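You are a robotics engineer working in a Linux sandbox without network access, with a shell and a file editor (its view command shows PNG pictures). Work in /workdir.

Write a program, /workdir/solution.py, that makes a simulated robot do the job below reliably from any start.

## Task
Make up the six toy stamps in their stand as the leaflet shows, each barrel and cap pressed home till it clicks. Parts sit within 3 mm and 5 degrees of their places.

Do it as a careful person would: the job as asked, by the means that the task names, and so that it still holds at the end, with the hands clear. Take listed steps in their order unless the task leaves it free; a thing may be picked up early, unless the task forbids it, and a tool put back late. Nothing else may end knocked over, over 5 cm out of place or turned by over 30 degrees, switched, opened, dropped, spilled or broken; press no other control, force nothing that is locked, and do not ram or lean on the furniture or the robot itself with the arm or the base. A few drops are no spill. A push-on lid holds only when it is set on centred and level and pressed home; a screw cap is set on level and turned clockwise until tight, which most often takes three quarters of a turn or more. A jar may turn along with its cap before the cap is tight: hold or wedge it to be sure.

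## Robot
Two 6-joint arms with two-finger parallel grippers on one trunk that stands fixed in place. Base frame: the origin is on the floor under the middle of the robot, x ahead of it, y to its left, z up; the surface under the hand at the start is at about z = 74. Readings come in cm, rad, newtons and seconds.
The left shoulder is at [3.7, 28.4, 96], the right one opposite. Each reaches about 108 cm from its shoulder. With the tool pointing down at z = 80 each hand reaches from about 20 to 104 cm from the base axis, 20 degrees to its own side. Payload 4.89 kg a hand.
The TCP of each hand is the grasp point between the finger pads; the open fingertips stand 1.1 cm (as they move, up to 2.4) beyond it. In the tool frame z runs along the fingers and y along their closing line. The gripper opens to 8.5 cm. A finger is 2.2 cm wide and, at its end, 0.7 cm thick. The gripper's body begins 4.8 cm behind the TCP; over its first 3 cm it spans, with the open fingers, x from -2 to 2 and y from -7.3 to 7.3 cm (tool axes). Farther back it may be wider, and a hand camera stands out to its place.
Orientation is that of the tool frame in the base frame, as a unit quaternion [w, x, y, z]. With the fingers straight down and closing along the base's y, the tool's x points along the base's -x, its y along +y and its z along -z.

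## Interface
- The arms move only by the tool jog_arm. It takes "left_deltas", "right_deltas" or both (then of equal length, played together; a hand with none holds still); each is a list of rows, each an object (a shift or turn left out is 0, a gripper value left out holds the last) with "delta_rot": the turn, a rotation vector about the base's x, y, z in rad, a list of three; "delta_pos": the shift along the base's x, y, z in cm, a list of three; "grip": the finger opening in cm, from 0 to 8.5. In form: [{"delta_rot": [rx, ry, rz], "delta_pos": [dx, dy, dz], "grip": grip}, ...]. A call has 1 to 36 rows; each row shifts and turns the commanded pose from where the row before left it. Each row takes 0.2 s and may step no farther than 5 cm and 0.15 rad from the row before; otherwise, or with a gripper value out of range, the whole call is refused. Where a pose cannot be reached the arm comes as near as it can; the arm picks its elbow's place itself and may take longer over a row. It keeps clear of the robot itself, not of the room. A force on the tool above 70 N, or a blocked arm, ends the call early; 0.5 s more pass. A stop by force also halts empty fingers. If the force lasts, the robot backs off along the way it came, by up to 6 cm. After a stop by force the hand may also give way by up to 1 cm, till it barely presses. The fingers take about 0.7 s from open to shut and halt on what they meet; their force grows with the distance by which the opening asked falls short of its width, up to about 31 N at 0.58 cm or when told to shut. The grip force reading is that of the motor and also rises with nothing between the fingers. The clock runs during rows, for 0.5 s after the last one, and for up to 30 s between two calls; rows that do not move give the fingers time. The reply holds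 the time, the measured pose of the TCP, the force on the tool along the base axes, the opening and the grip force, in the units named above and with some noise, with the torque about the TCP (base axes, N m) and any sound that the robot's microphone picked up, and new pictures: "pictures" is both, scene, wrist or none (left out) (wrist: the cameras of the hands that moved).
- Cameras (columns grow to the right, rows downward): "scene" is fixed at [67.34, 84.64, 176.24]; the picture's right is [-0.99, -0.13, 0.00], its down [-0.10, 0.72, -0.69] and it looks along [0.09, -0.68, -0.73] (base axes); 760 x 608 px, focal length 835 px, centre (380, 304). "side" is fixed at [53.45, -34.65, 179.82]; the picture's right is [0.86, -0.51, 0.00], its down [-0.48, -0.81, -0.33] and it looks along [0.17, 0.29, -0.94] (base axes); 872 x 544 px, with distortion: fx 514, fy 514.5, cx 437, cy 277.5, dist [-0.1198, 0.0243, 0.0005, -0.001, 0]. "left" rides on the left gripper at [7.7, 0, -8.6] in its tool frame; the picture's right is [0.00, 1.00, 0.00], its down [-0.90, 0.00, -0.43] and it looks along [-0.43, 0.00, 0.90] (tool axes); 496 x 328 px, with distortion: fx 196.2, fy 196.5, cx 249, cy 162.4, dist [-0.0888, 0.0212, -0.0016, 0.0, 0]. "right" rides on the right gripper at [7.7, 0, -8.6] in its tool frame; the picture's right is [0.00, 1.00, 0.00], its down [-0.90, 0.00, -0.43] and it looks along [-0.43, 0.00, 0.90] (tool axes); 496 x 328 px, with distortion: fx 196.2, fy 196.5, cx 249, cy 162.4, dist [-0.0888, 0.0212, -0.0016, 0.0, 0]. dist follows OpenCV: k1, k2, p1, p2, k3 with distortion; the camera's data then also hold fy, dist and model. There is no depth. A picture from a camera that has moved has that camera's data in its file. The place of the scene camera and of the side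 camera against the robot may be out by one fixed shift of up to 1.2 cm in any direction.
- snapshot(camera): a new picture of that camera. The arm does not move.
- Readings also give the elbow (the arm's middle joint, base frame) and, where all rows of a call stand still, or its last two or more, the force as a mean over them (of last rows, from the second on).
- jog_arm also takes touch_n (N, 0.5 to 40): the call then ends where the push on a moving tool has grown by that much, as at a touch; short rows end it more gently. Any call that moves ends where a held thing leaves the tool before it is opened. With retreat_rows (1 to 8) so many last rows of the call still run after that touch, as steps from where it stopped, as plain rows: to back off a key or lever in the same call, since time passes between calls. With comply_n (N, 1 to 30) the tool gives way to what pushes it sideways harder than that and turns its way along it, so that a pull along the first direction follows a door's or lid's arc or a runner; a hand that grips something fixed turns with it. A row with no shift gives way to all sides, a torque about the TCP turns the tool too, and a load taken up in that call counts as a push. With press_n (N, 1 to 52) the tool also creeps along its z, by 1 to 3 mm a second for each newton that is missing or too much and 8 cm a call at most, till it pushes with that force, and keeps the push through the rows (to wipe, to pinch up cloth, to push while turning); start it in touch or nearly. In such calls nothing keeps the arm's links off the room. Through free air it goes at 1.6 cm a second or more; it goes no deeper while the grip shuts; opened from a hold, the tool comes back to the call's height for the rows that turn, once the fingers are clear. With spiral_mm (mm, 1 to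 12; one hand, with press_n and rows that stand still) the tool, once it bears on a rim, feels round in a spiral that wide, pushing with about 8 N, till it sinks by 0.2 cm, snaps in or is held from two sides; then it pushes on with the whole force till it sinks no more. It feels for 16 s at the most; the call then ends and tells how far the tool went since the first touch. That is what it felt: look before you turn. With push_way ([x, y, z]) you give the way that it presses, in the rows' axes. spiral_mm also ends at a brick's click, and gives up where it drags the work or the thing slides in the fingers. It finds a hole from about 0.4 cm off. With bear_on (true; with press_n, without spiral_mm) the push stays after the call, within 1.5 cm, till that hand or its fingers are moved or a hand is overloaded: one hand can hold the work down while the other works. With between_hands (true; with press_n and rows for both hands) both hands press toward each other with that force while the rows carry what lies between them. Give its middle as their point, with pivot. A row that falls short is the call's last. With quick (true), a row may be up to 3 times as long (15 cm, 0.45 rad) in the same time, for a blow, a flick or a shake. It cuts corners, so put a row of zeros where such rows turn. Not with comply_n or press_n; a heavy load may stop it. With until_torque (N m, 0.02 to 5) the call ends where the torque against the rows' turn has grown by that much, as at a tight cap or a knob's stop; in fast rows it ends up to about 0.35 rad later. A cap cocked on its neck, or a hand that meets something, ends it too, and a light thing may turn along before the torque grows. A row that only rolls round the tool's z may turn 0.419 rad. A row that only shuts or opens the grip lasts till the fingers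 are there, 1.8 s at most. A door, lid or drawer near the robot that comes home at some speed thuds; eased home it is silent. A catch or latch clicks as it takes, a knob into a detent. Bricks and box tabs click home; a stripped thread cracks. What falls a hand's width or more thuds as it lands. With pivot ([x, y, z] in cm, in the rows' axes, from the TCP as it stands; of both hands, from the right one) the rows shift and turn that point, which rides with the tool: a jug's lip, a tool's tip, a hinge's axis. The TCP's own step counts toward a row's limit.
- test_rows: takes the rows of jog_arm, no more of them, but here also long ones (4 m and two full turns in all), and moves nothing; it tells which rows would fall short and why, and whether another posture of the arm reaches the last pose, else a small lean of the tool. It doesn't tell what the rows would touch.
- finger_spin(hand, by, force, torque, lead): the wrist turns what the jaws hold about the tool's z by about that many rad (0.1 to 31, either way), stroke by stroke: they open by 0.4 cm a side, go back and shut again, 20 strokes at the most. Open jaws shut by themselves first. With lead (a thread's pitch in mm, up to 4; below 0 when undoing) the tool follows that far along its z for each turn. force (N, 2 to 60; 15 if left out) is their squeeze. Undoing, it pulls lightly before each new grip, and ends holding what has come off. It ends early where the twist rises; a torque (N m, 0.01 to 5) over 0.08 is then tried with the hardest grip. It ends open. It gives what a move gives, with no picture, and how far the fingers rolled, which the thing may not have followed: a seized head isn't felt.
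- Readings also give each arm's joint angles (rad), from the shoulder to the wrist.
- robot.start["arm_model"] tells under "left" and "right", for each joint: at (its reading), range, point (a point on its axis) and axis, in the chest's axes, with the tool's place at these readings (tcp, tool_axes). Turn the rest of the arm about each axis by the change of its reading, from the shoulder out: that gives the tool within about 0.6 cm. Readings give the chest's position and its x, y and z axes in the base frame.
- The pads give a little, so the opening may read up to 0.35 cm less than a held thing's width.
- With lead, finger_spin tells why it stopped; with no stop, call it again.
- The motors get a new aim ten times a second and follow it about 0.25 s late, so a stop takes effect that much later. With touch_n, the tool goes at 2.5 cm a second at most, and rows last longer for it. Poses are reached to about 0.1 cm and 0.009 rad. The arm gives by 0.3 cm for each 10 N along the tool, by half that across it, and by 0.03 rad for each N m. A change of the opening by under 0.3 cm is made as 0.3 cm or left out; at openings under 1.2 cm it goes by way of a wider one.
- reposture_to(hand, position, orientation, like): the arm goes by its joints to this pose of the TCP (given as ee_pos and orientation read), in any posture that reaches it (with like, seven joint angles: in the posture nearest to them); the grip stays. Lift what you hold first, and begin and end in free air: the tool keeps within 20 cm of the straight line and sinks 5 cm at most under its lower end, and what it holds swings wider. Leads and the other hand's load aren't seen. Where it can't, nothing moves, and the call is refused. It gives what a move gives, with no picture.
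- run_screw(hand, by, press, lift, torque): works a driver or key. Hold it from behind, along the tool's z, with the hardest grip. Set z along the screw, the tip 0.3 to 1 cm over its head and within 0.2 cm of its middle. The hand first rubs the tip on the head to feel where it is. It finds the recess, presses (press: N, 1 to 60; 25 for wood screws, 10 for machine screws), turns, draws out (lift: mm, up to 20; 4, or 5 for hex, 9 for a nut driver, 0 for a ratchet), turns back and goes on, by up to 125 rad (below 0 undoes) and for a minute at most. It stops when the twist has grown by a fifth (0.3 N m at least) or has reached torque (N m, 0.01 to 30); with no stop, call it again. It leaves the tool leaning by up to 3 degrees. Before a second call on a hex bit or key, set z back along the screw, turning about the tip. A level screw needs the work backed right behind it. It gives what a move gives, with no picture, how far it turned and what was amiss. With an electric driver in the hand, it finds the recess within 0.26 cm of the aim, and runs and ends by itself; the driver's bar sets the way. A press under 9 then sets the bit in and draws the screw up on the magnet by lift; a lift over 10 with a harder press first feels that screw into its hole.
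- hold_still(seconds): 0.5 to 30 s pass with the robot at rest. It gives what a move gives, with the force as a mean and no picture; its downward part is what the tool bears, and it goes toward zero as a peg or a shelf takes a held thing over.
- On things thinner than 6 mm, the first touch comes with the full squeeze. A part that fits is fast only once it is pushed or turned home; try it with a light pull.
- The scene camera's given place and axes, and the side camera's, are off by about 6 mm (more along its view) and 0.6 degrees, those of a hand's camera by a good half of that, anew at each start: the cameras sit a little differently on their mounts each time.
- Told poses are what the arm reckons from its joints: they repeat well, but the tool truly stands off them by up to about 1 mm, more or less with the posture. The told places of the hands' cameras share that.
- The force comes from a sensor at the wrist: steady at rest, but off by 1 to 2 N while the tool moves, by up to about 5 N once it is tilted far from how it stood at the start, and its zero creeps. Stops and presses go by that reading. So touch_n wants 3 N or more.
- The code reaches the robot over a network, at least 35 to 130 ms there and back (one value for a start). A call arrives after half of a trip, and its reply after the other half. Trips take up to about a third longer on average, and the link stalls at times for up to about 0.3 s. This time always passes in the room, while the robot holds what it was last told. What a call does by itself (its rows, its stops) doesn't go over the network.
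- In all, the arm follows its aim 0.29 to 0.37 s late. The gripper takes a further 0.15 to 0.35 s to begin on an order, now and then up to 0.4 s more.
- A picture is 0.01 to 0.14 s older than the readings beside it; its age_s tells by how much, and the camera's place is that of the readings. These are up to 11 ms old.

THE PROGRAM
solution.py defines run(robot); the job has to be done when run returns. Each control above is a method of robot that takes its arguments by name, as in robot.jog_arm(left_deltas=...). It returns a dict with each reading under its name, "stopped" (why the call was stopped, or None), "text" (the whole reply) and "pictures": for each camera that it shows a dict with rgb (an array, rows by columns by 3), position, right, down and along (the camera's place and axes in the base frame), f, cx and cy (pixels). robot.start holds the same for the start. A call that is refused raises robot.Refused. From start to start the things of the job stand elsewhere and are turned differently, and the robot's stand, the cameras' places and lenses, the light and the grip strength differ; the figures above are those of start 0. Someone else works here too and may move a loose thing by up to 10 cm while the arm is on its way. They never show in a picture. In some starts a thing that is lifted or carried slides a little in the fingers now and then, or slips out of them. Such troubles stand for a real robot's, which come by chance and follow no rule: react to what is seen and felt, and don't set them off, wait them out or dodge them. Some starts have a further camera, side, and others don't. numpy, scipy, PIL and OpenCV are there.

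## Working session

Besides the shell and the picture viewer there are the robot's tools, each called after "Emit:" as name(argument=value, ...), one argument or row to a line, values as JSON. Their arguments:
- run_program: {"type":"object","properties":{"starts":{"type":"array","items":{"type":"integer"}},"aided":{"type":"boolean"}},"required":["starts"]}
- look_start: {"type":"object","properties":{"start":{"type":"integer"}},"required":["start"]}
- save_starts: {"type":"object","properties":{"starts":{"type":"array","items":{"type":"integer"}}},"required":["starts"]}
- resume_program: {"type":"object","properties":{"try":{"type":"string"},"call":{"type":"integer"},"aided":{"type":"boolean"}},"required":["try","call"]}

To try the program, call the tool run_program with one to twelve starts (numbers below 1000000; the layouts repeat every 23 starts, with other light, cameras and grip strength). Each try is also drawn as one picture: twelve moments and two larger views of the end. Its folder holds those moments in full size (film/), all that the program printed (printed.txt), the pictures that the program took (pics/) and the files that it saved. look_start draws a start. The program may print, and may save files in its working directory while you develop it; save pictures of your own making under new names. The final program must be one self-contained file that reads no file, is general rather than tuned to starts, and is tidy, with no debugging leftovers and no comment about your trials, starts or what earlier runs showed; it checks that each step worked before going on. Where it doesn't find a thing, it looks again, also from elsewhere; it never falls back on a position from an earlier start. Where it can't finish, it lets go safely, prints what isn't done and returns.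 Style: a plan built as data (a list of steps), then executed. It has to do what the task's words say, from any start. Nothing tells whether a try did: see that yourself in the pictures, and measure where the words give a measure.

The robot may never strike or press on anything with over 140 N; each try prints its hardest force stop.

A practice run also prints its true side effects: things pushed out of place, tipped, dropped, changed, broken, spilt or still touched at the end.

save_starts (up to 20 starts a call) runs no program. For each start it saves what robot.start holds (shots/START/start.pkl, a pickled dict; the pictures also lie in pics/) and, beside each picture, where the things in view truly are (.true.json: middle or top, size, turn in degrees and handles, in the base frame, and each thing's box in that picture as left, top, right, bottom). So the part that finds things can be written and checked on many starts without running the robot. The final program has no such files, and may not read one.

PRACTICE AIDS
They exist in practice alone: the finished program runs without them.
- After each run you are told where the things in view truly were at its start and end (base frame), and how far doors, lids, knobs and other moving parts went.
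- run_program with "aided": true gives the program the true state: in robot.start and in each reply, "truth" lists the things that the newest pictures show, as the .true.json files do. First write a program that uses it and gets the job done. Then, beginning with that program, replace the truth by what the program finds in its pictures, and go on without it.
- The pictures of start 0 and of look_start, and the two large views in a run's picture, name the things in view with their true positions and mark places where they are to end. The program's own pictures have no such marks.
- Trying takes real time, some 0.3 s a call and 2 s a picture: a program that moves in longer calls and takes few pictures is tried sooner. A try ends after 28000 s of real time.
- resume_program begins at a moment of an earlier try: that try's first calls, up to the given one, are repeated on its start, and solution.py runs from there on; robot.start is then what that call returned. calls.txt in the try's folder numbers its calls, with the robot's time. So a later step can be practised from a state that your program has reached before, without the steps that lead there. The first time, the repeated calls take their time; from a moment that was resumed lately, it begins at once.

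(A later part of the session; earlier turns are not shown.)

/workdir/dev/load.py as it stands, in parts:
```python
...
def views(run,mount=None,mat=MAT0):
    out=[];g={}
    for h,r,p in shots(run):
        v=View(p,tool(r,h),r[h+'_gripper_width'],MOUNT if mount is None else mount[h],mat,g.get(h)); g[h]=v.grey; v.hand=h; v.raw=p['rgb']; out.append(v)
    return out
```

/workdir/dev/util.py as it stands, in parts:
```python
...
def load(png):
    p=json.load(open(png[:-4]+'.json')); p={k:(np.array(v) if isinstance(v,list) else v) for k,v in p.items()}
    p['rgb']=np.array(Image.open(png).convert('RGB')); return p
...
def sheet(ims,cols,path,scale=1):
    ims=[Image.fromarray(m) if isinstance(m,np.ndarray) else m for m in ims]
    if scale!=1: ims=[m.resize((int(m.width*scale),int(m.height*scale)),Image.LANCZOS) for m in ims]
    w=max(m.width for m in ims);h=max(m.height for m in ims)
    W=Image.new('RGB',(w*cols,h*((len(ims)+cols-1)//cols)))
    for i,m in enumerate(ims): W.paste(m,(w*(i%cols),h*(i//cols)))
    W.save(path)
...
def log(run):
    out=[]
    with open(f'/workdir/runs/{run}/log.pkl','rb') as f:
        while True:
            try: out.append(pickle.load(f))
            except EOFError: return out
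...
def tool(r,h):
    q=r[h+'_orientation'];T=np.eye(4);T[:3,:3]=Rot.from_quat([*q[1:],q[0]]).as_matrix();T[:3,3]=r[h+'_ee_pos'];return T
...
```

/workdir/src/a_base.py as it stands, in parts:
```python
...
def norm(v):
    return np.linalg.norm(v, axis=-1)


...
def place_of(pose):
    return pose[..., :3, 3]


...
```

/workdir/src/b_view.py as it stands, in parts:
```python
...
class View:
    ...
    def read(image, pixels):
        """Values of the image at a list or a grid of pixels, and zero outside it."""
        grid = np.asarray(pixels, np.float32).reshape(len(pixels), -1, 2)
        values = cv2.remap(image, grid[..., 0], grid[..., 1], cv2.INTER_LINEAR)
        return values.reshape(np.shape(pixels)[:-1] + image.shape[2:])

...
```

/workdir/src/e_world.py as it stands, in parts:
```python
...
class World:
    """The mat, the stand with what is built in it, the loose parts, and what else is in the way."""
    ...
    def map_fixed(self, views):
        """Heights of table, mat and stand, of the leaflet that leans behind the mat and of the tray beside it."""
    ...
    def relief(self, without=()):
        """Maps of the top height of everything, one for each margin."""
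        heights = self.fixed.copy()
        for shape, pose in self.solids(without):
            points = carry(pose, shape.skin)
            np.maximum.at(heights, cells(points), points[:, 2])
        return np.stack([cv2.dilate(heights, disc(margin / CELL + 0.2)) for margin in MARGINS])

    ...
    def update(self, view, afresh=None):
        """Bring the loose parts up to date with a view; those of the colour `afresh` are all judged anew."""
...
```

```bash
cd /workdir; cat src/f_arm.py; cat dev/load.py dev/util.py dev/rec.py dev/collect.py
```

```text
# ----------------------------------------------------------------------------- the arms

Held = namedtuple("Held", "kind colour pose width")  # the pose is the part's in the tool's frame

MAX_REACH, MAX_ROLL, MAX_TILT = 81.3, 164, 58
HOVER = 4.5  # how far a hand waits above the place where it is to work
JOINT_BALL = np.concatenate([[-Z], circle(7) * 0.6 - 0.8 * Z, circle(12) * 0.95 - 0.3 * Z]) * 6.3


def hand_points(opening):
    """Points that cover the hand in the tool's frame, and the height that each should keep above things."""
    boxes = [(box, 0.75, 0.1) if i % 4 < 2 else (box, 1.5, 0.4) for i, box in enumerate(finger_boxes(opening))]
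    clouds = [(box_skin(*box, spacing), berth) for box, spacing, berth in boxes + [(b, 2, 0.6) for b in BODY_BOXES]]
    return np.concatenate([c for c, _ in clouds]), np.concatenate([np.full(len(c), berth) for c, berth in clouds])


class Arm:
    """One arm: where it can go, how it gets there, and what its hand sees, feels and holds."""

    def __init__(self, robot, name, world):
        self.robot, self.name, self.world = robot, name, world
        self.side = 1 if name == "left" else -1
        self.shoulder = np.array([6, 42 * self.side, 96.0])
        self.rest = shift([52, 42 * self.side, 100]) @ turn(Y, 180)
        self.mount, self.stand, self.grey = MOUNT, None, None
        self.held, self.clicks = None, 0
        self.take_in(robot.start)

    def take_in(self, reply):
        w, *xyz = reply[self.name + "_orientation"]
        self.tool = frame(*Rotation.from_quat([*xyz, w]).as_matrix().T, np.array(reply[self.name + "_ee_pos"]))
        self.opening, self.reply = reply[self.name + "_gripper_width"], reply
        sounds = [line for line in reply.get("text", "").splitlines() if line.startswith("heard")]
        self.clicks += any("snap" in line or "click" in line for line in sounds)

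    # ---- kinematics

    def wrist(self, places, axes):
        """The wrist's joints from the hand to the forearm's end, and the direction of its middle link."""
        centre = places - 24.2 * axes
        away = centre - self.shoulder
        bearing = np.radians(heading(away)) + self.side * np.arcsin(13.4 / np.maximum(norm(away[..., :2]), 14))
        hinge = np.stack([-np.sin(bearing), np.cos(bearing), 0 * bearing], axis=-1)
        link = unit(np.cross(axes, hinge))
        joints = [centre] + [centre - 10 * link + self.side * offset * hinge for offset in (0, 6.7, 13.4)]
        return np.stack(joints, axis=-2), link

    def reach(self, tools):
        return norm(self.wrist(place_of(tools), axis_of(tools))[0][..., -1, :] - self.shoulder)

    def roll(self, tools):
        link = self.wrist(place_of(tools), axis_of(tools))[1]
        return np.degrees(np.arctan2(dot(link, tools[..., :3, 1]), -dot(link, tools[..., :3, 0])))

    def between(self, start, goal, shares):
        """Poses on the way from start to goal, the last joint turning straight from one angle to the other."""
        def mixed(of):
            return np.multiply.outer(1 - shares, of(start)) + np.multiply.outer(shares, of(goal))
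        places, axes, rolls = mixed(place_of), unit(mixed(axis_of)), mixed(self.roll)
        link = self.wrist(places, axes)[1]
        return frame(-link, np.cross(link, axes), axes, places) @ turn(Z, rolls)

    def headroom(self, tools, opening, relief, load=np.zeros((0, 3))):
        """For each height map and pose, how far the hand, its wrist and its load could sink."""
        points, berth = hand_points(opening)
        joints = self.wrist(place_of(tools), axis_of(tools))[0]
        hand = carry(tools, points) - Z * berth[:, None]
        cloud = np.concatenate([hand, carry(tools, load), (joints[:, :, None] + JOINT_BALL).reshape(len(tools), -1, 3)], 1)
        rows, columns = cells(cloud)
        return (cloud[..., 2] - relief[:, rows, columns]).min(-1)

    def cost(self, tools, opening, relief, wanted=True, lift=HOVER):
        """How awkward each pose is for this arm; infinite where it is out of reach or meets something."""
        reach = np.maximum(self.reach(tools), self.reach(shift(Z * lift) @ tools))
        roll, tilt = np.abs(self.roll(tools)), angle(axis_of(tools), -Z)
        across = -self.side * tools[..., 1, 3] + np.maximum(24.2 * self.side * tools[..., 1, 2], 0)
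        able = wanted & (reach < MAX_REACH - 0.6) & (roll < MAX_ROLL) & (tilt < MAX_TILT) & (across < 24)
        costs = np.full(able.shape, np.inf)
        if able.any():
            free = self.headroom(tools[able], opening, relief) > 0
            costs[able] = np.array([np.inf, 3.0, 0.8, 0.0])[free.sum(0)]
        return (costs + ramp(reach, MAX_REACH - 4, MAX_REACH) + ramp(roll, 120, MAX_ROLL) + (roll / 200) ** 2
                + 2 * ramp(tilt, 45, MAX_TILT) + ramp(across, 0, 24))

    # ---- motion

    def play(self, rows, **options):
        """Run rows in one call; gives the reason for an early end, and checks that the load is still held."""
        try:
            self.take_in(self.robot.jog_arm(**{self.name + "_deltas": rows}, **options))
        except self.robot.Refused as refusal:
            raise Trouble(f"a move was refused: {refusal}") from refusal
        if self.held and self.opening < self.held.width - 0.55:
            held, self.held = self.held, None
            raise Trouble(f"the {held.colour} {held.kind} is no longer between the fingers")
        return self.reply["stopped"]

    def follow(self, path, opening=None, opening_from=0):
        """Go through the poses of a path; the opening, if given, is set from the given pose on."""
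        poses = np.concatenate([[self.tool], path])
        steps = zip(np.diff(place_of(poses), axis=0), rotation_between(poses[:-1], poses[1:]))
        rows = [{"delta_pos": move.tolist(), "delta_rot": spin.tolist()} for move, spin in steps]
        if opening is not None and abs(opening - self.opening) > 0.15:
            rows[opening_from]["grip"] = opening
        for first in range(0, len(rows), 36):
            if stopped := self.play(rows[first:first + 36]):
                raise Trouble(f"the {self.name} arm was stopped: {stopped}")

    def leg(self, start, goal, pace=4.4):
        """A path that starts and ends gently, no step longer than the pace or than a row may turn."""
        fine = self.between(start, goal, np.linspace(0, 1, 21))
        effort = max(norm(place_of(goal) - place_of(start)) / pace, 20 * norm(rotation_between(fine[:-1], fine[1:])).max() / 0.135)
        time = np.linspace(0, 1, int(1.5 * effort) + 2)[1:]
        return self.between(start, goal, time * time * (3 - 2 * time))

    def move(self, goal, pace=1.5):
        """Go straight to a pose near by."""
        self.follow(self.leg(self.tool, goal, pace))

    def raised(self, tool, height):
        """The pose lifted to a height, if it is lower, and drawn in as far as the arm needs."""
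        tool = shift(Z * max(height - tool[2, 3], 0)) @ tool
        while self.reach(tool) > MAX_REACH:
            tool = shift(0.2 * unit((self.shoulder - place_of(tool)) * [1, 1, 0])) @ tool
        return tool

    def travel(self, goal, opening=None):
        """Go up, across at a height that clears everything, and down to the goal."""
        sweep, relief = self.between(self.tool, goal, np.linspace(0, 1, 50)), self.world.relief()[-1:]
        load = carry(self.held.pose, SHAPES[self.held.kind].hull) if self.held else np.zeros((0, 3))
        room = np.minimum(*(self.headroom(sweep, width, relief, load)[0]
                            for width in (self.opening, self.opening if opening is None else opening)))
        height = (sweep[:, 2, 3] - room).max() + 1.2
        up, over = self.raised(self.tool, height), self.raised(goal, height)
        rise = self.leg(self.tool, up, 2.5)
        self.follow(np.concatenate([rise, self.leg(up, over), self.leg(over, goal, 2.5)]), opening, len(rise))
        if norm(place_of(goal) - place_of(self.tool)) > 0.2:
            self.move(goal)
        if opening is not None and abs(opening - self.opening) > 0.3:
            self.set_fingers(opening)

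    def lift(self, height=HOVER):
        self.move(self.raised(self.tool, self.tool[2, 3] + height))

    def feel(self, depth, force, step=0.12):
        """Sink by at most the depth, till the push has grown by the force; tells whether it did."""
        count = min(int(depth / step) + 1, 34)
        return bool(self.play([{"delta_pos": [0, 0, -depth / count]}] * count + [{}, {}], touch_n=force))

    def set_fingers(self, opening):
        self.play([{"grip": opening}, {}])

    def park(self):
        if norm(place_of(self.tool) - place_of(self.rest)) > 1:
            self.travel(self.rest)

    def look(self):
        self.play([{}], pictures="wrist")
        view = View(self.reply["pictures"][self.name], self.tool, self.opening, self.mount, self.world.mat, self.grey)
        self.grey = view.grey
        return view


import sys; sys.path.insert(0,'/workdir/dev')
from util import *
import util, glob as _g
for _f in sorted(_g.glob('/workdir/src/[a-z]_*.py')): exec(compile(open(_f).read(),_f,'exec'))
MAT0=shift([80,-3,MAT_Z])
def views(run,mount=None,mat=MAT0):
    out=[];g={}
    for h,r,p in shots(run):
        v=View(p,tool(r,h),r[h+'_gripper_width'],MOUNT if mount is None else mount[h],mat,g.get(h)); g[h]=v.grey; v.hand=h; v.raw=p['rgb']; out.append(v)
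    return out
import numpy as np, cv2, json, pickle, glob
from PIL import Image
def K(p): return np.array([[p['f'],0,p['cx']],[0,p.get('fy',p['f']),p['cy']],[0,0,1.]])
def D(p): return np.array(p.get('dist',[0,0,0,0,0]),float)
def Rc(p): return np.array([p['right'],p['down'],p['along']],float)
def rays(p,uv):
    uv=np.array(uv,float).reshape(-1,1,2)
    n=cv2.undistortPointsIter(uv,K(p),D(p),None,None,(3,30,1e-9)).reshape(-1,2)
    return np.c_[n,np.ones(len(n))]@Rc(p)
def onz(p,uv,z):
    d=rays(p,uv); o=np.array(p['position']); return o+d*((z-o[2])/d[:,2:3])
def proj(p,X):
    c=(np.array(X,float).reshape(-1,3)-p['position'])@Rc(p).T
    return cv2.projectPoints(c,np.zeros(3),np.zeros(3),K(p),D(p))[0].reshape(-1,2)
def tri(obs):
    A=np.zeros((3,3));b=np.zeros(3)
    for p,uv in obs:
        d=rays(p,uv)[0];d/=np.linalg.norm(d);M=np.eye(3)-np.outer(d,d);A+=M;b+=M@p['position']
    return np.linalg.solve(A,b)
def load(png):
    p=json.load(open(png[:-4]+'.json')); p={k:(np.array(v) if isinstance(v,list) else v) for k,v in p.items()}
    p['rgb']=np.array(Image.open(png).convert('RGB')); return p
def start(i): return pickle.load(open(f'/workdir/shots/{i}/start.pkl','rb'))
def truth(i):
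    T={}
    for f in glob.glob(f'/workdir/shots/{i}/pics/*.true.json'):
        for t in json.load(open(f))['things']: T[t['name']]=t
    return T
def sheet(ims,cols,path,scale=1):
    ims=[Image.fromarray(m) if isinstance(m,np.ndarray) else m for m in ims]
    if scale!=1: ims=[m.resize((int(m.width*scale),int(m.height*scale)),Image.LANCZOS) for m in ims]
    w=max(m.width for m in ims);h=max(m.height for m in ims)
    W=Image.new('RGB',(w*cols,h*((len(ims)+cols-1)//cols)))
    for i,m in enumerate(ims): W.paste(m,(w*(i%cols),h*(i//cols)))
    W.save(path)
def plane(p,o,ex,ey,w,h,s):
    u,v=np.meshgrid(np.arange(w)/s,np.arange(h)/s)
    X=np.array(o)+u[...,None]*np.array(ex)+v[...,None]*np.array(ey)
    c=(X-p['position'])@Rc(p).T; z=np.maximum(c[...,2],1e-3); x=c[...,0]/z;y=c[...,1]/z;r=x*x+y*y;d=D(p)
    k=1+d[0]*r+d[1]*r*r
    U=(x*k+2*d[2]*x*y+d[3]*(r+2*x*x))*p['f']+p['cx'];V=(y*k+2*d[3]*x*y+d[2]*(r+2*y*y))*p.get('fy',p['f'])+p['cy']
    return cv2.remap(p['rgb'],U.astype('f4'),V.astype('f4'),cv2.INTER_CUBIC)
def log(run):
    out=[]
    with open(f'/workdir/runs/{run}/log.pkl','rb') as f:
        while True:
            try: out.append(pickle.load(f))
            except EOFError: return out
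from scipy.spatial.transform import Rotation as Rot
COLL=[1,2,5,6,8,11,12,16,18,20,21,22]
def tool(r,h):
    q=r[h+'_orientation'];T=np.eye(4);T[:3,:3]=Rot.from_quat([*q[1:],q[0]]).as_matrix();T[:3,3]=r[h+'_ee_pos'];return T
def shots(run):
    return [(h,r,p) for n,k,r in log(run)[1:] for h,p in (r.get('pictures') or {}).items() if h in('left','right')]

# ---- development recorder ----
import pickle as _pk
class _Rec:
    def __init__(s, robot):
        s.r = robot; s.Refused = robot.Refused; s.start = robot.start
        s.f = open('log.pkl', 'wb'); s.put('start', {}, robot.start); s.n = 0
    def put(s, name, kw, r):
        _pk.dump((name, kw, r), s.f); s.f.flush()
    def __getattr__(s, name):
        def call(**kw):
            r = getattr(s.r, name)(**kw); s.n += 1; s.put(name, kw, r); return r
        return call
_run = run
def run(robot):
    _run(_Rec(robot))
import numpy as np
from scipy.spatial.transform import Rotation as Rot
DOWN=np.diag([-1.,1,-1])
def Rz(a): return Rot.from_rotvec([0,0,np.radians(a)]).as_matrix()
def Ry(a): return Rot.from_rotvec([0,np.radians(a),0]).as_matrix()
def ori(yaw=0,pitch=0): return Rz(yaw)@Ry(-pitch)@DOWN
def kin(h,p,M):
    side=1 if h=='left' else -1
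    z=M[:,2]; w=p-24.2*z-[6,42*side,96]; psi=np.arctan2(w[1],w[0])+side*np.arcsin(13.4/np.hypot(*w[:2]))
    el=np.array([-np.sin(psi),np.cos(psi),0]); a=np.cross(z,el);a/=np.linalg.norm(a)
    return np.linalg.norm(w-10*a+side*13.4*el),np.arctan2(a@M[:,1],-a@M[:,0])
def run(robot):
    cur={h:(np.array(robot.start[h+'_ee_pos']),0,0) for h in ('left','right')}; last=[robot.start]
    rng=np.random.default_rng(int(robot.start['left_ee_pos'][0]*100))
    def go(h,p,yaw=0,pitch=0,grip=8.5,pic='wrist'):
        p=np.array(p,float); p0,y0,t0=cur[h]; q=last[0][h+'_orientation']; M=Rot.from_quat([*q[1:],q[0]]).as_matrix(); P=np.array(last[0][h+'_ee_pos'])
        n=int(max(np.linalg.norm(p-p0)/4,(abs(yaw-y0)+abs(pitch-t0))/7.5,3))+1; rows=[]
        for s in np.arange(1,n+1)/n:
            Q=p0+s*(p-p0);N=ori(y0+s*(yaw-y0),t0+s*(pitch-t0))
            rows.append({'delta_pos':list(Q-P),'delta_rot':list(Rot.from_matrix(N@M.T).as_rotvec()),'grip':grip});P,M=Q,N
        rows.append({'grip':grip})
        while len(rows)>36: robot.jog_arm(**{h+'_deltas':rows[:30]}); rows=rows[30:]
        last[0]=robot.jog_arm(**{h+'_deltas':rows},pictures=pic); cur[h]=(p,yaw,pitch)
        if last[0]['stopped']: print(last[0]['stopped'])
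    T=robot.start['truth']; T=T['things'] if isinstance(T,dict) else T
    c=np.array([t['centre'] for t in T if 'barrel' not in t['name']]); S=np.array([(c[:,0].min()+c[:,0].max())/2,c[:,1].max()-31,77.3])
    go('right',[52,-42,100],pic='none')
    for h,s in (('left',1),('right',-1)):
        for y in (44,24,2): go(h,[68,s*y,97])
        for yaw,pitch,d in [(0,0,21),(75,0,21),(-75,0,21),(0,25,24)]:
            M=ori(yaw,pitch); p=S-M@(np.array([7.7,0,-8.6])+np.array([-.43,0,.9])*d)
            while kin(h,p,M)[0]>80: p=p-[.9,-s*.4,0]
            go(h,p,yaw,pitch)
        k=0
        for t in sorted(T,key=lambda t:-t['tilt']%94*100+rng.random()):
            C=np.array(t['centre'])
            if (C[1]-S[1])*s<0 or k>=5: continue
            for _ in range(30):
                yaw=rng.uniform(-50,50)-s*20;pitch=rng.choice([0,0,15,30]);p=C+[0,0,8.5+pitch/15]
                if kin(h,p,ori(yaw,pitch))[0]<80 and C[1]>S[1]-42:
                    go(h,p,yaw,pitch,grip=5.0);k+=1;break
        go(h,[52,42*s,100],pic='none')
```

View /workdir/start0/pics/000_side.png

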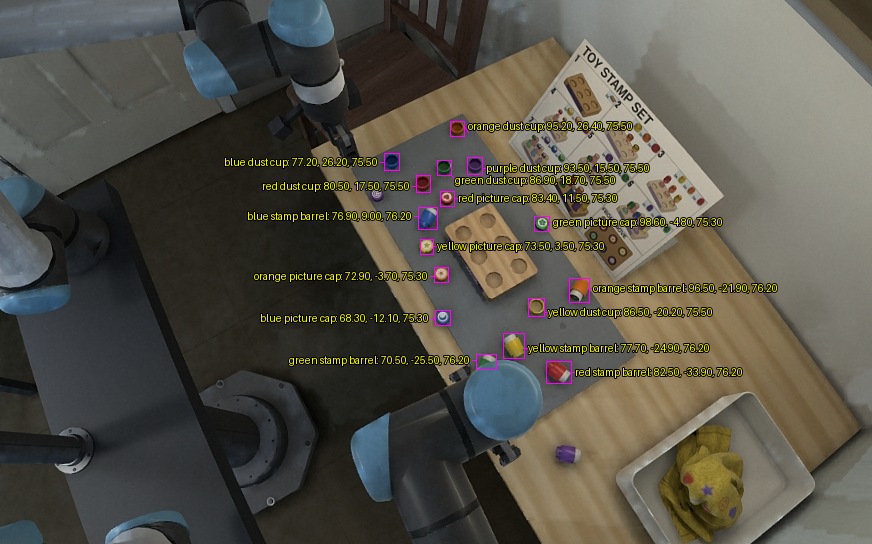

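```bash
cd /workdir; cat dev/mini.py dev/exp1.py | head -120; ls runs/010_start0; tail -30 runs/010_start0/printed.txt | cut -c1-400
```

```text
import numpy as np, pickle
from scipy.spatial.transform import Rotation as Rot
DOWN=np.diag([-1.,1,-1])
def Rz(a): return Rot.from_rotvec([0,0,np.radians(a)]).as_matrix()
def Ry(a): return Rot.from_rotvec([0,np.radians(a),0]).as_matrix()
def ori(yaw=0,pitch=0): return Rz(yaw)@Ry(-pitch)@DOWN
class R:
    def __init__(s,robot): s.r=robot; s.last=robot.start; s.n=0
    def pose(s,h):
        q=s.last[h+'_orientation']; return np.array(s.last[h+'_ee_pos']),Rot.from_quat([*q[1:],q[0]]).as_matrix()
    def rows(s,h,p,M,grip=None,step=4.,rs=.14):
        p0,M0=s.pose(h); d=np.array(p)-p0; w=Rot.from_matrix(M@M0.T).as_rotvec()
        n=max(1,int(np.ceil(max(np.linalg.norm(d)/step,np.linalg.norm(w)/rs))))
        r={'delta_pos':list(d/n),'delta_rot':list(w/n)}
        if grip is not None: r['grip']=grip
        return [r]*n
    def go(s,h,p,M,grip=None,step=4.,say=True,**k):
        s.last=s.r.jog_arm(**{h+'_deltas':s.rows(h,p,M,grip,step)},**k)
        q,N=s.pose(h)
        if say: print('go',h,np.round(p,2),'err',np.round(q-p,2),np.round(np.degrees(Rot.from_matrix(N@M.T).as_rotvec()),2),s.last['stopped'],'t',s.last['clock'],'F',s.last[h+'_ft_force'],'w',s.last[h+'_gripper_width'],s.last[h+'_joint angles'])
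        return s.last
    def jog(s,h,rows,**k):
        s.last=s.r.jog_arm(**{h+'_deltas':rows},**k); return s.last
    def snap(s,c):
        r=s.r.snapshot(camera=c); return r['pictures'][c]
def run(robot):
    r=R(robot); h='right'; H=np.array([87.77,-11.0])
    def say(x): print('   ',x[h+'_ee_pos'],x[h+'_ft_force'],x[h+'_gripper_width'],x['clock'],[l[:30] for l in x['text'].split('\n') if not l.startswith(('left','right','chest','clock'))])
    r.go(h,[80,-4,89],ori(0),grip=4.6,say=False)
    r.go(h,[73.5,3.5,84],ori(0),grip=4.6,pictures='wrist',say=False)
    r.go(h,[73.5,3.5,77.25],ori(0),step=2,pictures='wrist')
    say(r.jog(h,[{'grip':2.3}],pictures='wrist'))
    r.go(h,[73.5,3.5,88],ori(0),say=False)
    r.go(h,[*H,87],ori(0),pictures='wrist',say=False)
    r.go(h,[*H,85.2],ori(0),pictures='wrist')
    say(r.jog(h,[{'delta_pos':[0,0,-.1]}]*30,touch_n=3,pictures='wrist'))
    for i in range(16):
        x=r.jog(h,[{'delta_pos':[0,0,-.12]},{},{}],pictures='wrist' if i%5==0 else 'none'); say(x)
        if abs(x[h+'_ft_force'][2])>30: break
calls.txt
film
film.png
log.pkl
pics
printed.txt
solution.py
go right [73.5   3.5  77.25] err [0.01 0.04 0.05] [0.11 0.11 0.  ] None t 87.5 F [0.2, 0.2, 0.1] w 4.64 [0.428, 0.986, 0.0, 1.059, 2.046, 1.569, 0.426]
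    [73.5, 3.53, 77.29] [0.2, 0.0, 0.1] 3.0 89.8 []
go right [ 87.77 -11.    85.2 ] err [ 0.02 -0.01  0.05] [0.23 0.   0.  ] None t 94.0 F [-0.2, -0.3, -0.8] w 3.0 [0.208, 1.089, 0.0, 0.641, 1.731, 1.566, 0.206]
    [87.8, -11.02, 83.76] [0.2, -0.5, 1.1] 3.0 98.2 ['stopped in row 18 (right hand)']
    [87.8, -11.02, 83.75] [0.4, -0.5, 2.6] 3.0 99.5 []
    [87.81, -11.02, 83.73] [0.3, -0.6, 4.4] 3.0 100.9 []
    [87.82, -11.02, 83.72] [0.0, -0.6, 6.1] 3.0 102.2 []
    [87.85, -11.01, 83.71] [0.0, -0.6, 7.8] 3.0 103.5 []
    [87.82, -11.01, 83.61] [0.1, -1.0, 9.3] 3.0 105.2 ['heard: snap']
    [87.84, -11.01, 83.6] [-1.0, -1.2, 11.0] 3.0 106.5 []
    [87.86, -11.01, 83.6] [-1.5, -1.3, 12.9] 3.0 107.9 []
    [87.84, -11.02, 83.59] [-0.7, -1.3, 14.1] 3.0 109.2 []
    [87.87, -11.01, 83.59] [-1.2, -1.3, 15.9] 3.0 110.5 []
    [87.87, -11.01, 83.58] [-1.2, -1.1, 17.4] 3.0 111.9 []
    [87.89, -10.98, 83.58] [-1.7, -1.4, 19.0] 3.0 113.2 []
    [87.93, -10.96, 83.52] [-1.9, -1.5, 20.1] 2.96 114.6 []
    [87.94, -10.97, 83.51] [-2.5, -1.8, 22.3] 2.96 115.9 []
    [87.95, -10.97, 83.5] [-2.9, -1.9, 23.9] 2.96 117.2 []
    [87.96, -10.97, 83.47] [-2.9, -1.9, 25.4] 2.96 118.6 []
    [87.93, -10.98, 83.41] [-1.8, -1.7, 26.5] 2.96 119.9 []
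```

```bash
cd /workdir; cat > dev/t_world.py <<'EOF'
exec(open('/workdir/dev/load.py').read())
import time
cal=pickle.load(open('/workdir/dev/cal2.pkl','rb'))
ims=[]
for i in [int(a) for a in sys.argv[1:]]:
    mounts,stands,mat=cal[i]
    V=views(f'005_start{i}',mounts,mat)
    W=World(); W.mat=mat; W.stand=stands['left']
    use=[v for v in V if v.tool[2,3]>85.5 and abs(v.reply_w if hasattr(v,'reply_w') else 0)==0]
    use=[]
    for h in('left','right'): use+=[v for v in V if v.hand==h][:7]
    t=time.time(); W.map_fixed(use); t1=time.time()
    for v in use: W.update(v)
    t2=time.time()
    T=log(f'005_start{i}')[0][2]['truth']; T=T['things'] if isinstance(T,dict) else T
    left=list(W.things); msg=[]
    for t_ in T:
        c=t_['name'].split()[0]; k=t_['name'].split()[-1]
        m=[x for x in left if x.colour==c and norm(place_of(x.pose)[:2]-t_['centre'][:2])<2]
        if not m: msg.append(f"MISS {c} {k} {t_['centre']}")
        else:
            left.remove(m[0])
            if m[0].kind!=k: msg.append(f"kind {c} {k}->{m[0].kind} {m[0].score:.2f}/{m[0].guesses.get(k,[0])[0]:.2f}")
    print(i,f'{t1-t:.1f} {t2-t1:.1f}s',len(W.things),msg,'extra',[(x.colour,x.kind,round(x.score,2),place_of(x.pose).round(0).tolist()) for x in left])
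    R=W.relief()[0]
    im=cv2.applyColorMap(np.clip((R-73)*20,0,255).astype(np.uint8),cv2.COLORMAP_TURBO)[::-1,::-1,::-1]
    ims.append(np.ascontiguousarray(im))
sheet(ims,3,'/workdir/v/relief.png',0.8)
EOF
OMP_NUM_THREADS=1 python dev/t_world.py 1 2 5 6 8 11 12 16 18 20 21 22
```

```text
1 0.2 10.4s 19 ['MISS green cap [96.2, -35.8, 75.1]'] extra [('purple', 'cap', np.float64(0.36), [95.0, 27.0, 75.0]), ('purple', 'cap', np.float64(0.39), [110.0, -6.0, 75.0]), ('yellow', 'cap', np.float64(0.37), [111.0, 7.0, 75.0]), ('purple', 'barrel', np.float64(0.96), [72.0, -15.0, 76.0])]
2 0.2 13.4s 22 [] extra [('yellow', 'barrel', np.float64(0.4), [105.0, -16.0, 76.0]), ('green', 'cap', np.float64(0.5), [105.0, -6.0, 75.0]), ('blue', 'cap', np.float64(0.55), [104.0, -10.0, 75.0]), ('purple', 'cap', np.float64(0.39), [103.0, -13.0, 75.0]), ('purple', 'barrel', np.float64(0.93), [66.0, -4.0, 76.0]), ('purple', 'cap', np.float64(0.91), [70.0, 12.0, 75.0])]
5 0.2 12.8s 20 [] extra [('purple', 'cap', np.float64(0.39), [92.0, 21.0, 75.0]), ('green', 'cap', np.float64(0.53), [107.0, -5.0, 75.0]), ('blue', 'cap', np.float64(0.54), [105.0, -8.0, 75.0]), ('purple', 'barrel', np.float64(0.59), [90.0, -3.0, 76.0])]
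6 0.1 7.3s 20 ['kind green barrel->cup 0.75/0.74'] extra [('orange', 'barrel', np.float64(0.34), [92.0, 56.0, 76.0]), ('purple', 'barrel', np.float64(0.93), [67.0, -9.0, 76.0]), ('purple', 'cap', np.float64(0.48), [105.0, -17.0, 75.0]), ('purple', 'cap', np.float64(0.36), [85.0, 18.0, 75.0])]
8 0.1 8.3s 20 [] extra [('green', 'cup', np.float64(0.54), [106.0, -8.0, 76.0]), ('blue', 'cup', np.float64(0.63), [105.0, -12.0, 76.0]), ('purple', 'cap', np.float64(0.92), [91.0, 15.0, 75.0]), ('purple', 'barrel', np.float64(0.69), [70.0, -45.0, 76.0])]
11 0.1 6.9s 20 ['MISS blue cup [93.0, 32.6, 75.5]'] extra [('purple', 'cap', np.float64(0.51), [85.0, 34.0, 75.0]), ('blue', 'cap', np.float64(0.52), [107.0, -2.0, 75.0]), ('purple', 'cap', np.float64(0.47), [106.0, -6.0, 75.0]), ('yellow', 'barrel', np.float64(0.68), [84.0, -65.0, 76.0]), ('purple', 'barrel', np.float64(0.88), [90.0, -19.0, 76.0])]
12 0.1 8.8s 19 ['MISS red barrel [99.3, -30.1, 75.6]'] extra [('purple', 'cap', np.float64(0.37), [92.0, 18.0, 75.0]), ('green', 'cap', np.float64(0.5), [107.0, -3.0, 75.0]), ('blue', 'cap', np.float64(0.6), [106.0, -6.0, 75.0]), ('purple', 'barrel', np.float64(0.85), [67.0, -14.0, 76.0])]
16 0.1 6.4s 17 ['MISS orange barrel [100.7, -33.5, 75.6]'] extra [('purple', 'cap', np.float64(0.84), [65.0, 26.0, 75.0]), ('purple', 'barrel', np.float64(0.82), [66.0, -13.0, 76.0])]
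18 0.1 6.7s 19 [] extra [('purple', 'cap', np.float64(0.52), [87.0, 33.0, 75.0]), ('purple', 'barrel', np.float64(0.85), [68.0, -16.0, 76.0]), ('yellow', 'barrel', np.float64(0.7), [84.0, -65.0, 76.0])]
20 0.1 6.1s 18 ['MISS blue cap [95.5, -40.7, 75.1]'] extra [('purple', 'barrel', np.float64(0.87), [72.0, -11.0, 76.0]), ('purple', 'cap', np.float64(0.94), [96.0, 11.0, 75.0]), ('purple', 'cap', np.float64(0.41), [109.0, -9.0, 75.0])]
21 0.2 7.9s 20 [] extra [('purple', 'cap', np.float64(0.72), [72.0, 20.0, 75.0]), ('blue', 'cap', np.float64(0.6), [105.0, -10.0, 75.0]), ('purple', 'barrel', np.float64(0.35), [93.0, -47.0, 76.0]), ('purple', 'cap', np.float64(0.35), [104.0, -13.0, 75.0])]
22 0.2 8.6s 20 [] extra [('purple', 'cap', np.float64(0.55), [74.0, 23.0, 75.0]), ('purple', 'barrel', np.float64(0.95), [70.0, -6.0, 76.0]), ('blue', 'cap', np.float64(0.62), [106.0, -9.0, 75.0]), ('purple', 'cap', np.float64(0.4), [105.0, -12.0, 75.0])]
```

View /workdir/v/relief.png

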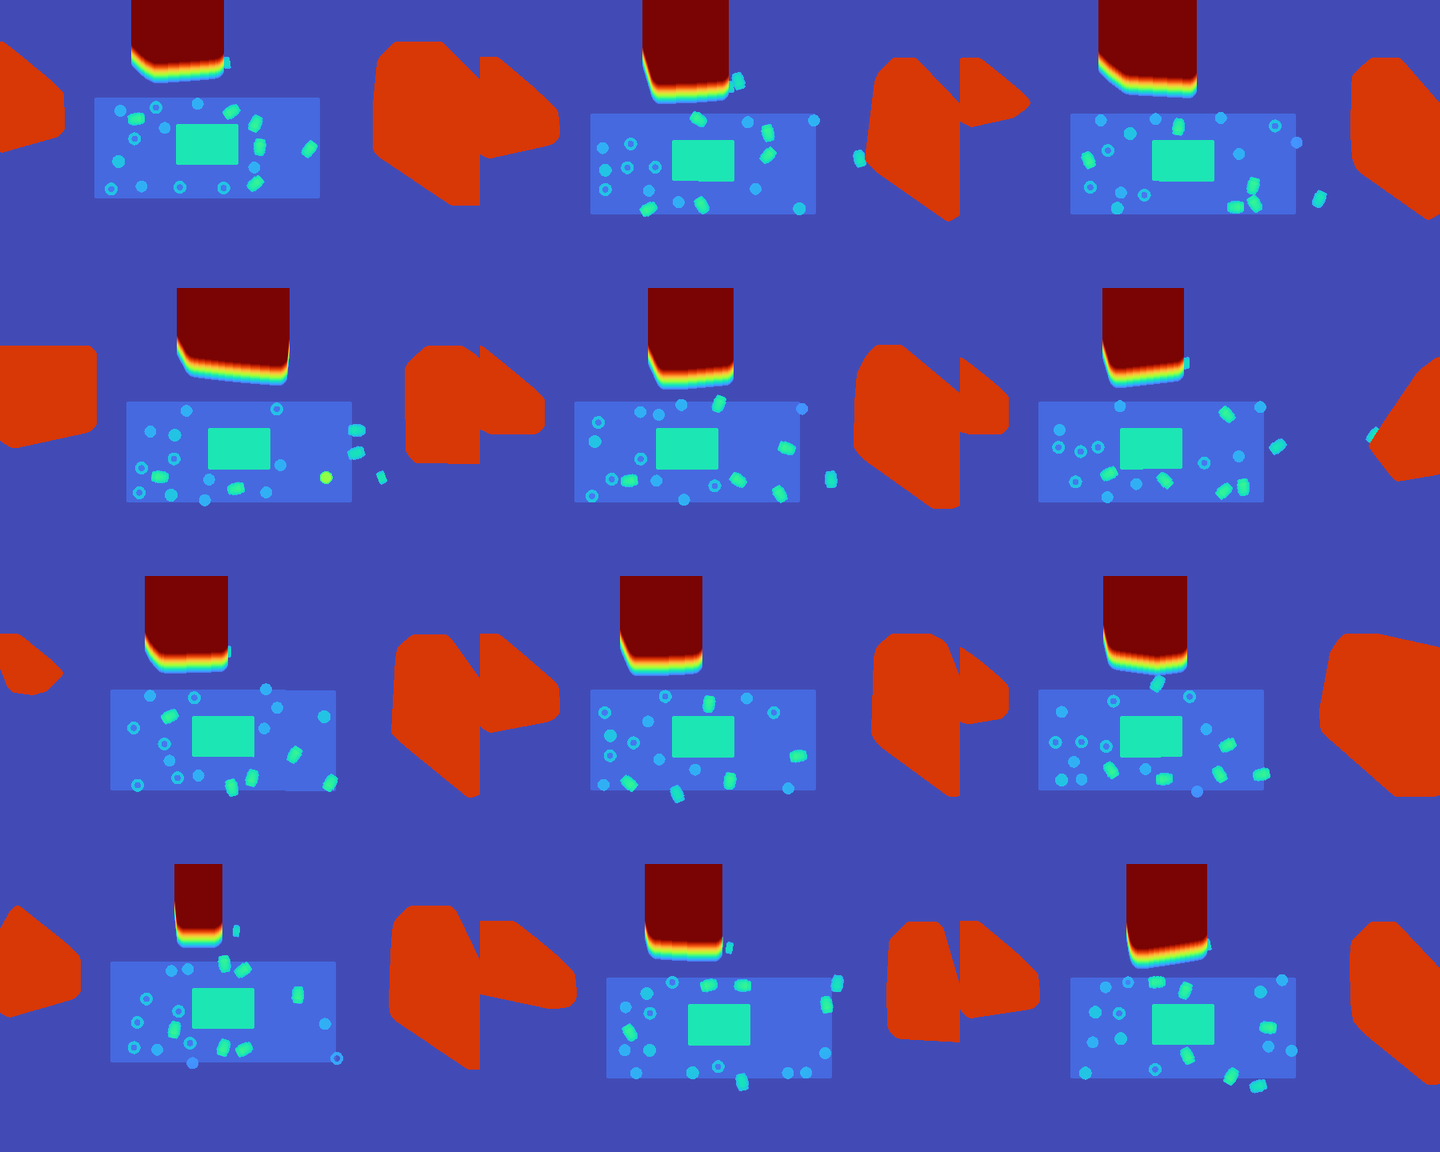

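```bash
cd /workdir; cat dev/t_cal.py; df -h /workdir | tail -1; du -sh runs/005_start1 runs; python - <<'EOF'
import sys; sys.path.insert(0,'dev')
from util import *
L=log('005_start1'); r=L[5][2]
print(r.keys()); print(r['truth'] if not isinstance(r.get('truth'),list) else r['truth'][:2])
for n,k,r in L[1:]:
    if r.get('truth'): print(r['truth'][:1] if isinstance(r['truth'],list) else r['truth']); break
EOF
```

```text
import sys; sys.path.insert(0,'dev')
from util import *
exec(open('src/a_base.py').read()+open('src/b_view.py').read())
def grid(x0,x1,y0,y1,s):
    return np.stack(np.meshgrid(np.arange(x0,x1,s),np.arange(y0,y1,s),indexing='ij'),-1)
def coarse(views):
    g=grid(55,110,-45,40,.25); P=np.dstack([g,np.full(g.shape[:2],STAND_Z)]); tot=0;cnt=0
    for v in views:
        px=v.project(P); ok=v.open_to(px); tot=tot+ok*(2*v.read(v.likeness('wood'),px)-1); cnt=cnt+ok
    m=(tot/np.maximum(cnt,1)).astype('f4'); k=grid(-11,11.1,-14,14.1,.25); d=box_distance(k,STAND_HALF)
    ker=(d<0)/np.sum(d<0)-((d>1)&(d<4))/np.sum((d>1)&(d<4))
    sc=cv2.filter2D(m,-1,ker.astype('f4'),borderType=cv2.BORDER_CONSTANT); i=np.unravel_index(sc.argmax(),sc.shape)
    return g[i],sc.max()
def stand_edges(view,pose,half=None,only=None):
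    half=STAND_HALF if half is None else half
    P=[];T=[];O=[]
    for o,h,l in ((X,half[0],half[1]),(-X,half[0],half[1]),(Y,half[1],half[0]),(-Y,half[1],half[0])):
        t=np.cross(Z,o)
        if (inv(pose)[:3,3]@o)>h-.3: continue
        for s in np.arange(-l+1.3,l-1.2,.3): P.append(o*h+t*s);T.append(t);O.append(o)
    P,T,O=[np.reshape(a,(-1,3)) for a in (P,T,O)]
    px,n=edge_normals(view,pose,P,T); n*=np.sign(dot(n,view.pixels(carry(pose,P+.01*O))-px))[:,None]
    ok=view.open_to(px)
    return P[ok],n[ok],np.array(['wood']*ok.sum())
if __name__=='__main__':
  out={}
  for i in COLL:
    S=shots(f'005_start{i}')
    for h in ('left','right'):
        V=[View(p,tool(r,h),np.eye(4)) for hh,r,p in S if hh==h]
        c,sc=coarse(V[1:3]); S0=shift([*c,STAND_Z]); o=''
        for mode in ('cam','tool'):
            if mode=='tool':
                M=inv(V[3].tool)@V[3].told
                for v in V: v.told=v.tool@M
            def placing(x,v): return inv(v.told@nudge(np.eye(4),x[:6]))@nudge(S0,[*x[6:8],0,0,0,x[8]])@np.diag([1+x[9]/100,1+x[10]/100,1,1])
            x,sh=align(V[2:7],stand_edges,placing,[.5,.5,.5,1,1,1,2,2,5,1e-3 if len(sys.argv)>1 else 3,1e-3 if len(sys.argv)>1 else 3],[10,8,5,3,2,2])
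            rs=[]
            for v in V[2:7]:
                T=placing(x,v);P,n,g=stand_edges(v,T)
                if len(P)<5: continue
                e,w=find_edges(v,v.pixels(carry(T,P)),n,g,2); rs.append(np.sqrt(np.median(e[w>.3]**2)))
            if mode=='cam': o+=f'{np.round(x[:6],2)} {np.round(c+x[6:8],2)} {x[8]:.2f} '; out[i,h]=(x[:6],c+x[6:8])
            o+=f'{mode} {np.mean(rs):.2f} '+(f'{np.round(c+x[6:8],2)} {x[8]:.2f}' if mode=='tool' else '')
        print(i,h[0],f'{sc:.2f}',o)
  pickle.dump(out,open('dev/cal.pkl','wb'))
/dev/vda        252G  2.2G   80G   3% /
27M	runs/005_start1
378M	runs
dict_keys(['stopped', 'text', 'clock', 'left_ee_pos', 'left_orientation', 'left_ft_force', 'left_torque', 'left_gripper_width', 'left_grip_force', 'left_joint angles', 'left_elbow', 'right_ee_pos', 'right_orientation', 'right_ft_force', 'right_torque', 'right_gripper_width', 'right_grip_force', 'right_joint angles', 'right_elbow', "left joints allow a turn about the tool's z of", 'chest position', 'chest axes', 'truth', 'pictures'])
[{'name': 'red dust cup', 'centre': [79.2, 27.8, 75.5], 'size': [3.4, 3.4, 1.8], 'yaw': 114.0, 'tilt': 0, 'foot_top_z': [74.6, 76.4]}, {'name': 'orange dust cup', 'centre': [71.2, 8.7, 75.5], 'size': [3.4, 3.4, 1.8], 'yaw': -142.0, 'tilt': 0, 'foot_top_z': [74.6, 76.4]}]
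[{'name': 'red dust cup', 'centre': [79.2, 27.8, 75.5], 'size': [3.4, 3.4, 1.8], 'yaw': 114.0, 'tilt': 0, 'foot_top_z': [74.6, 76.4]}]
```

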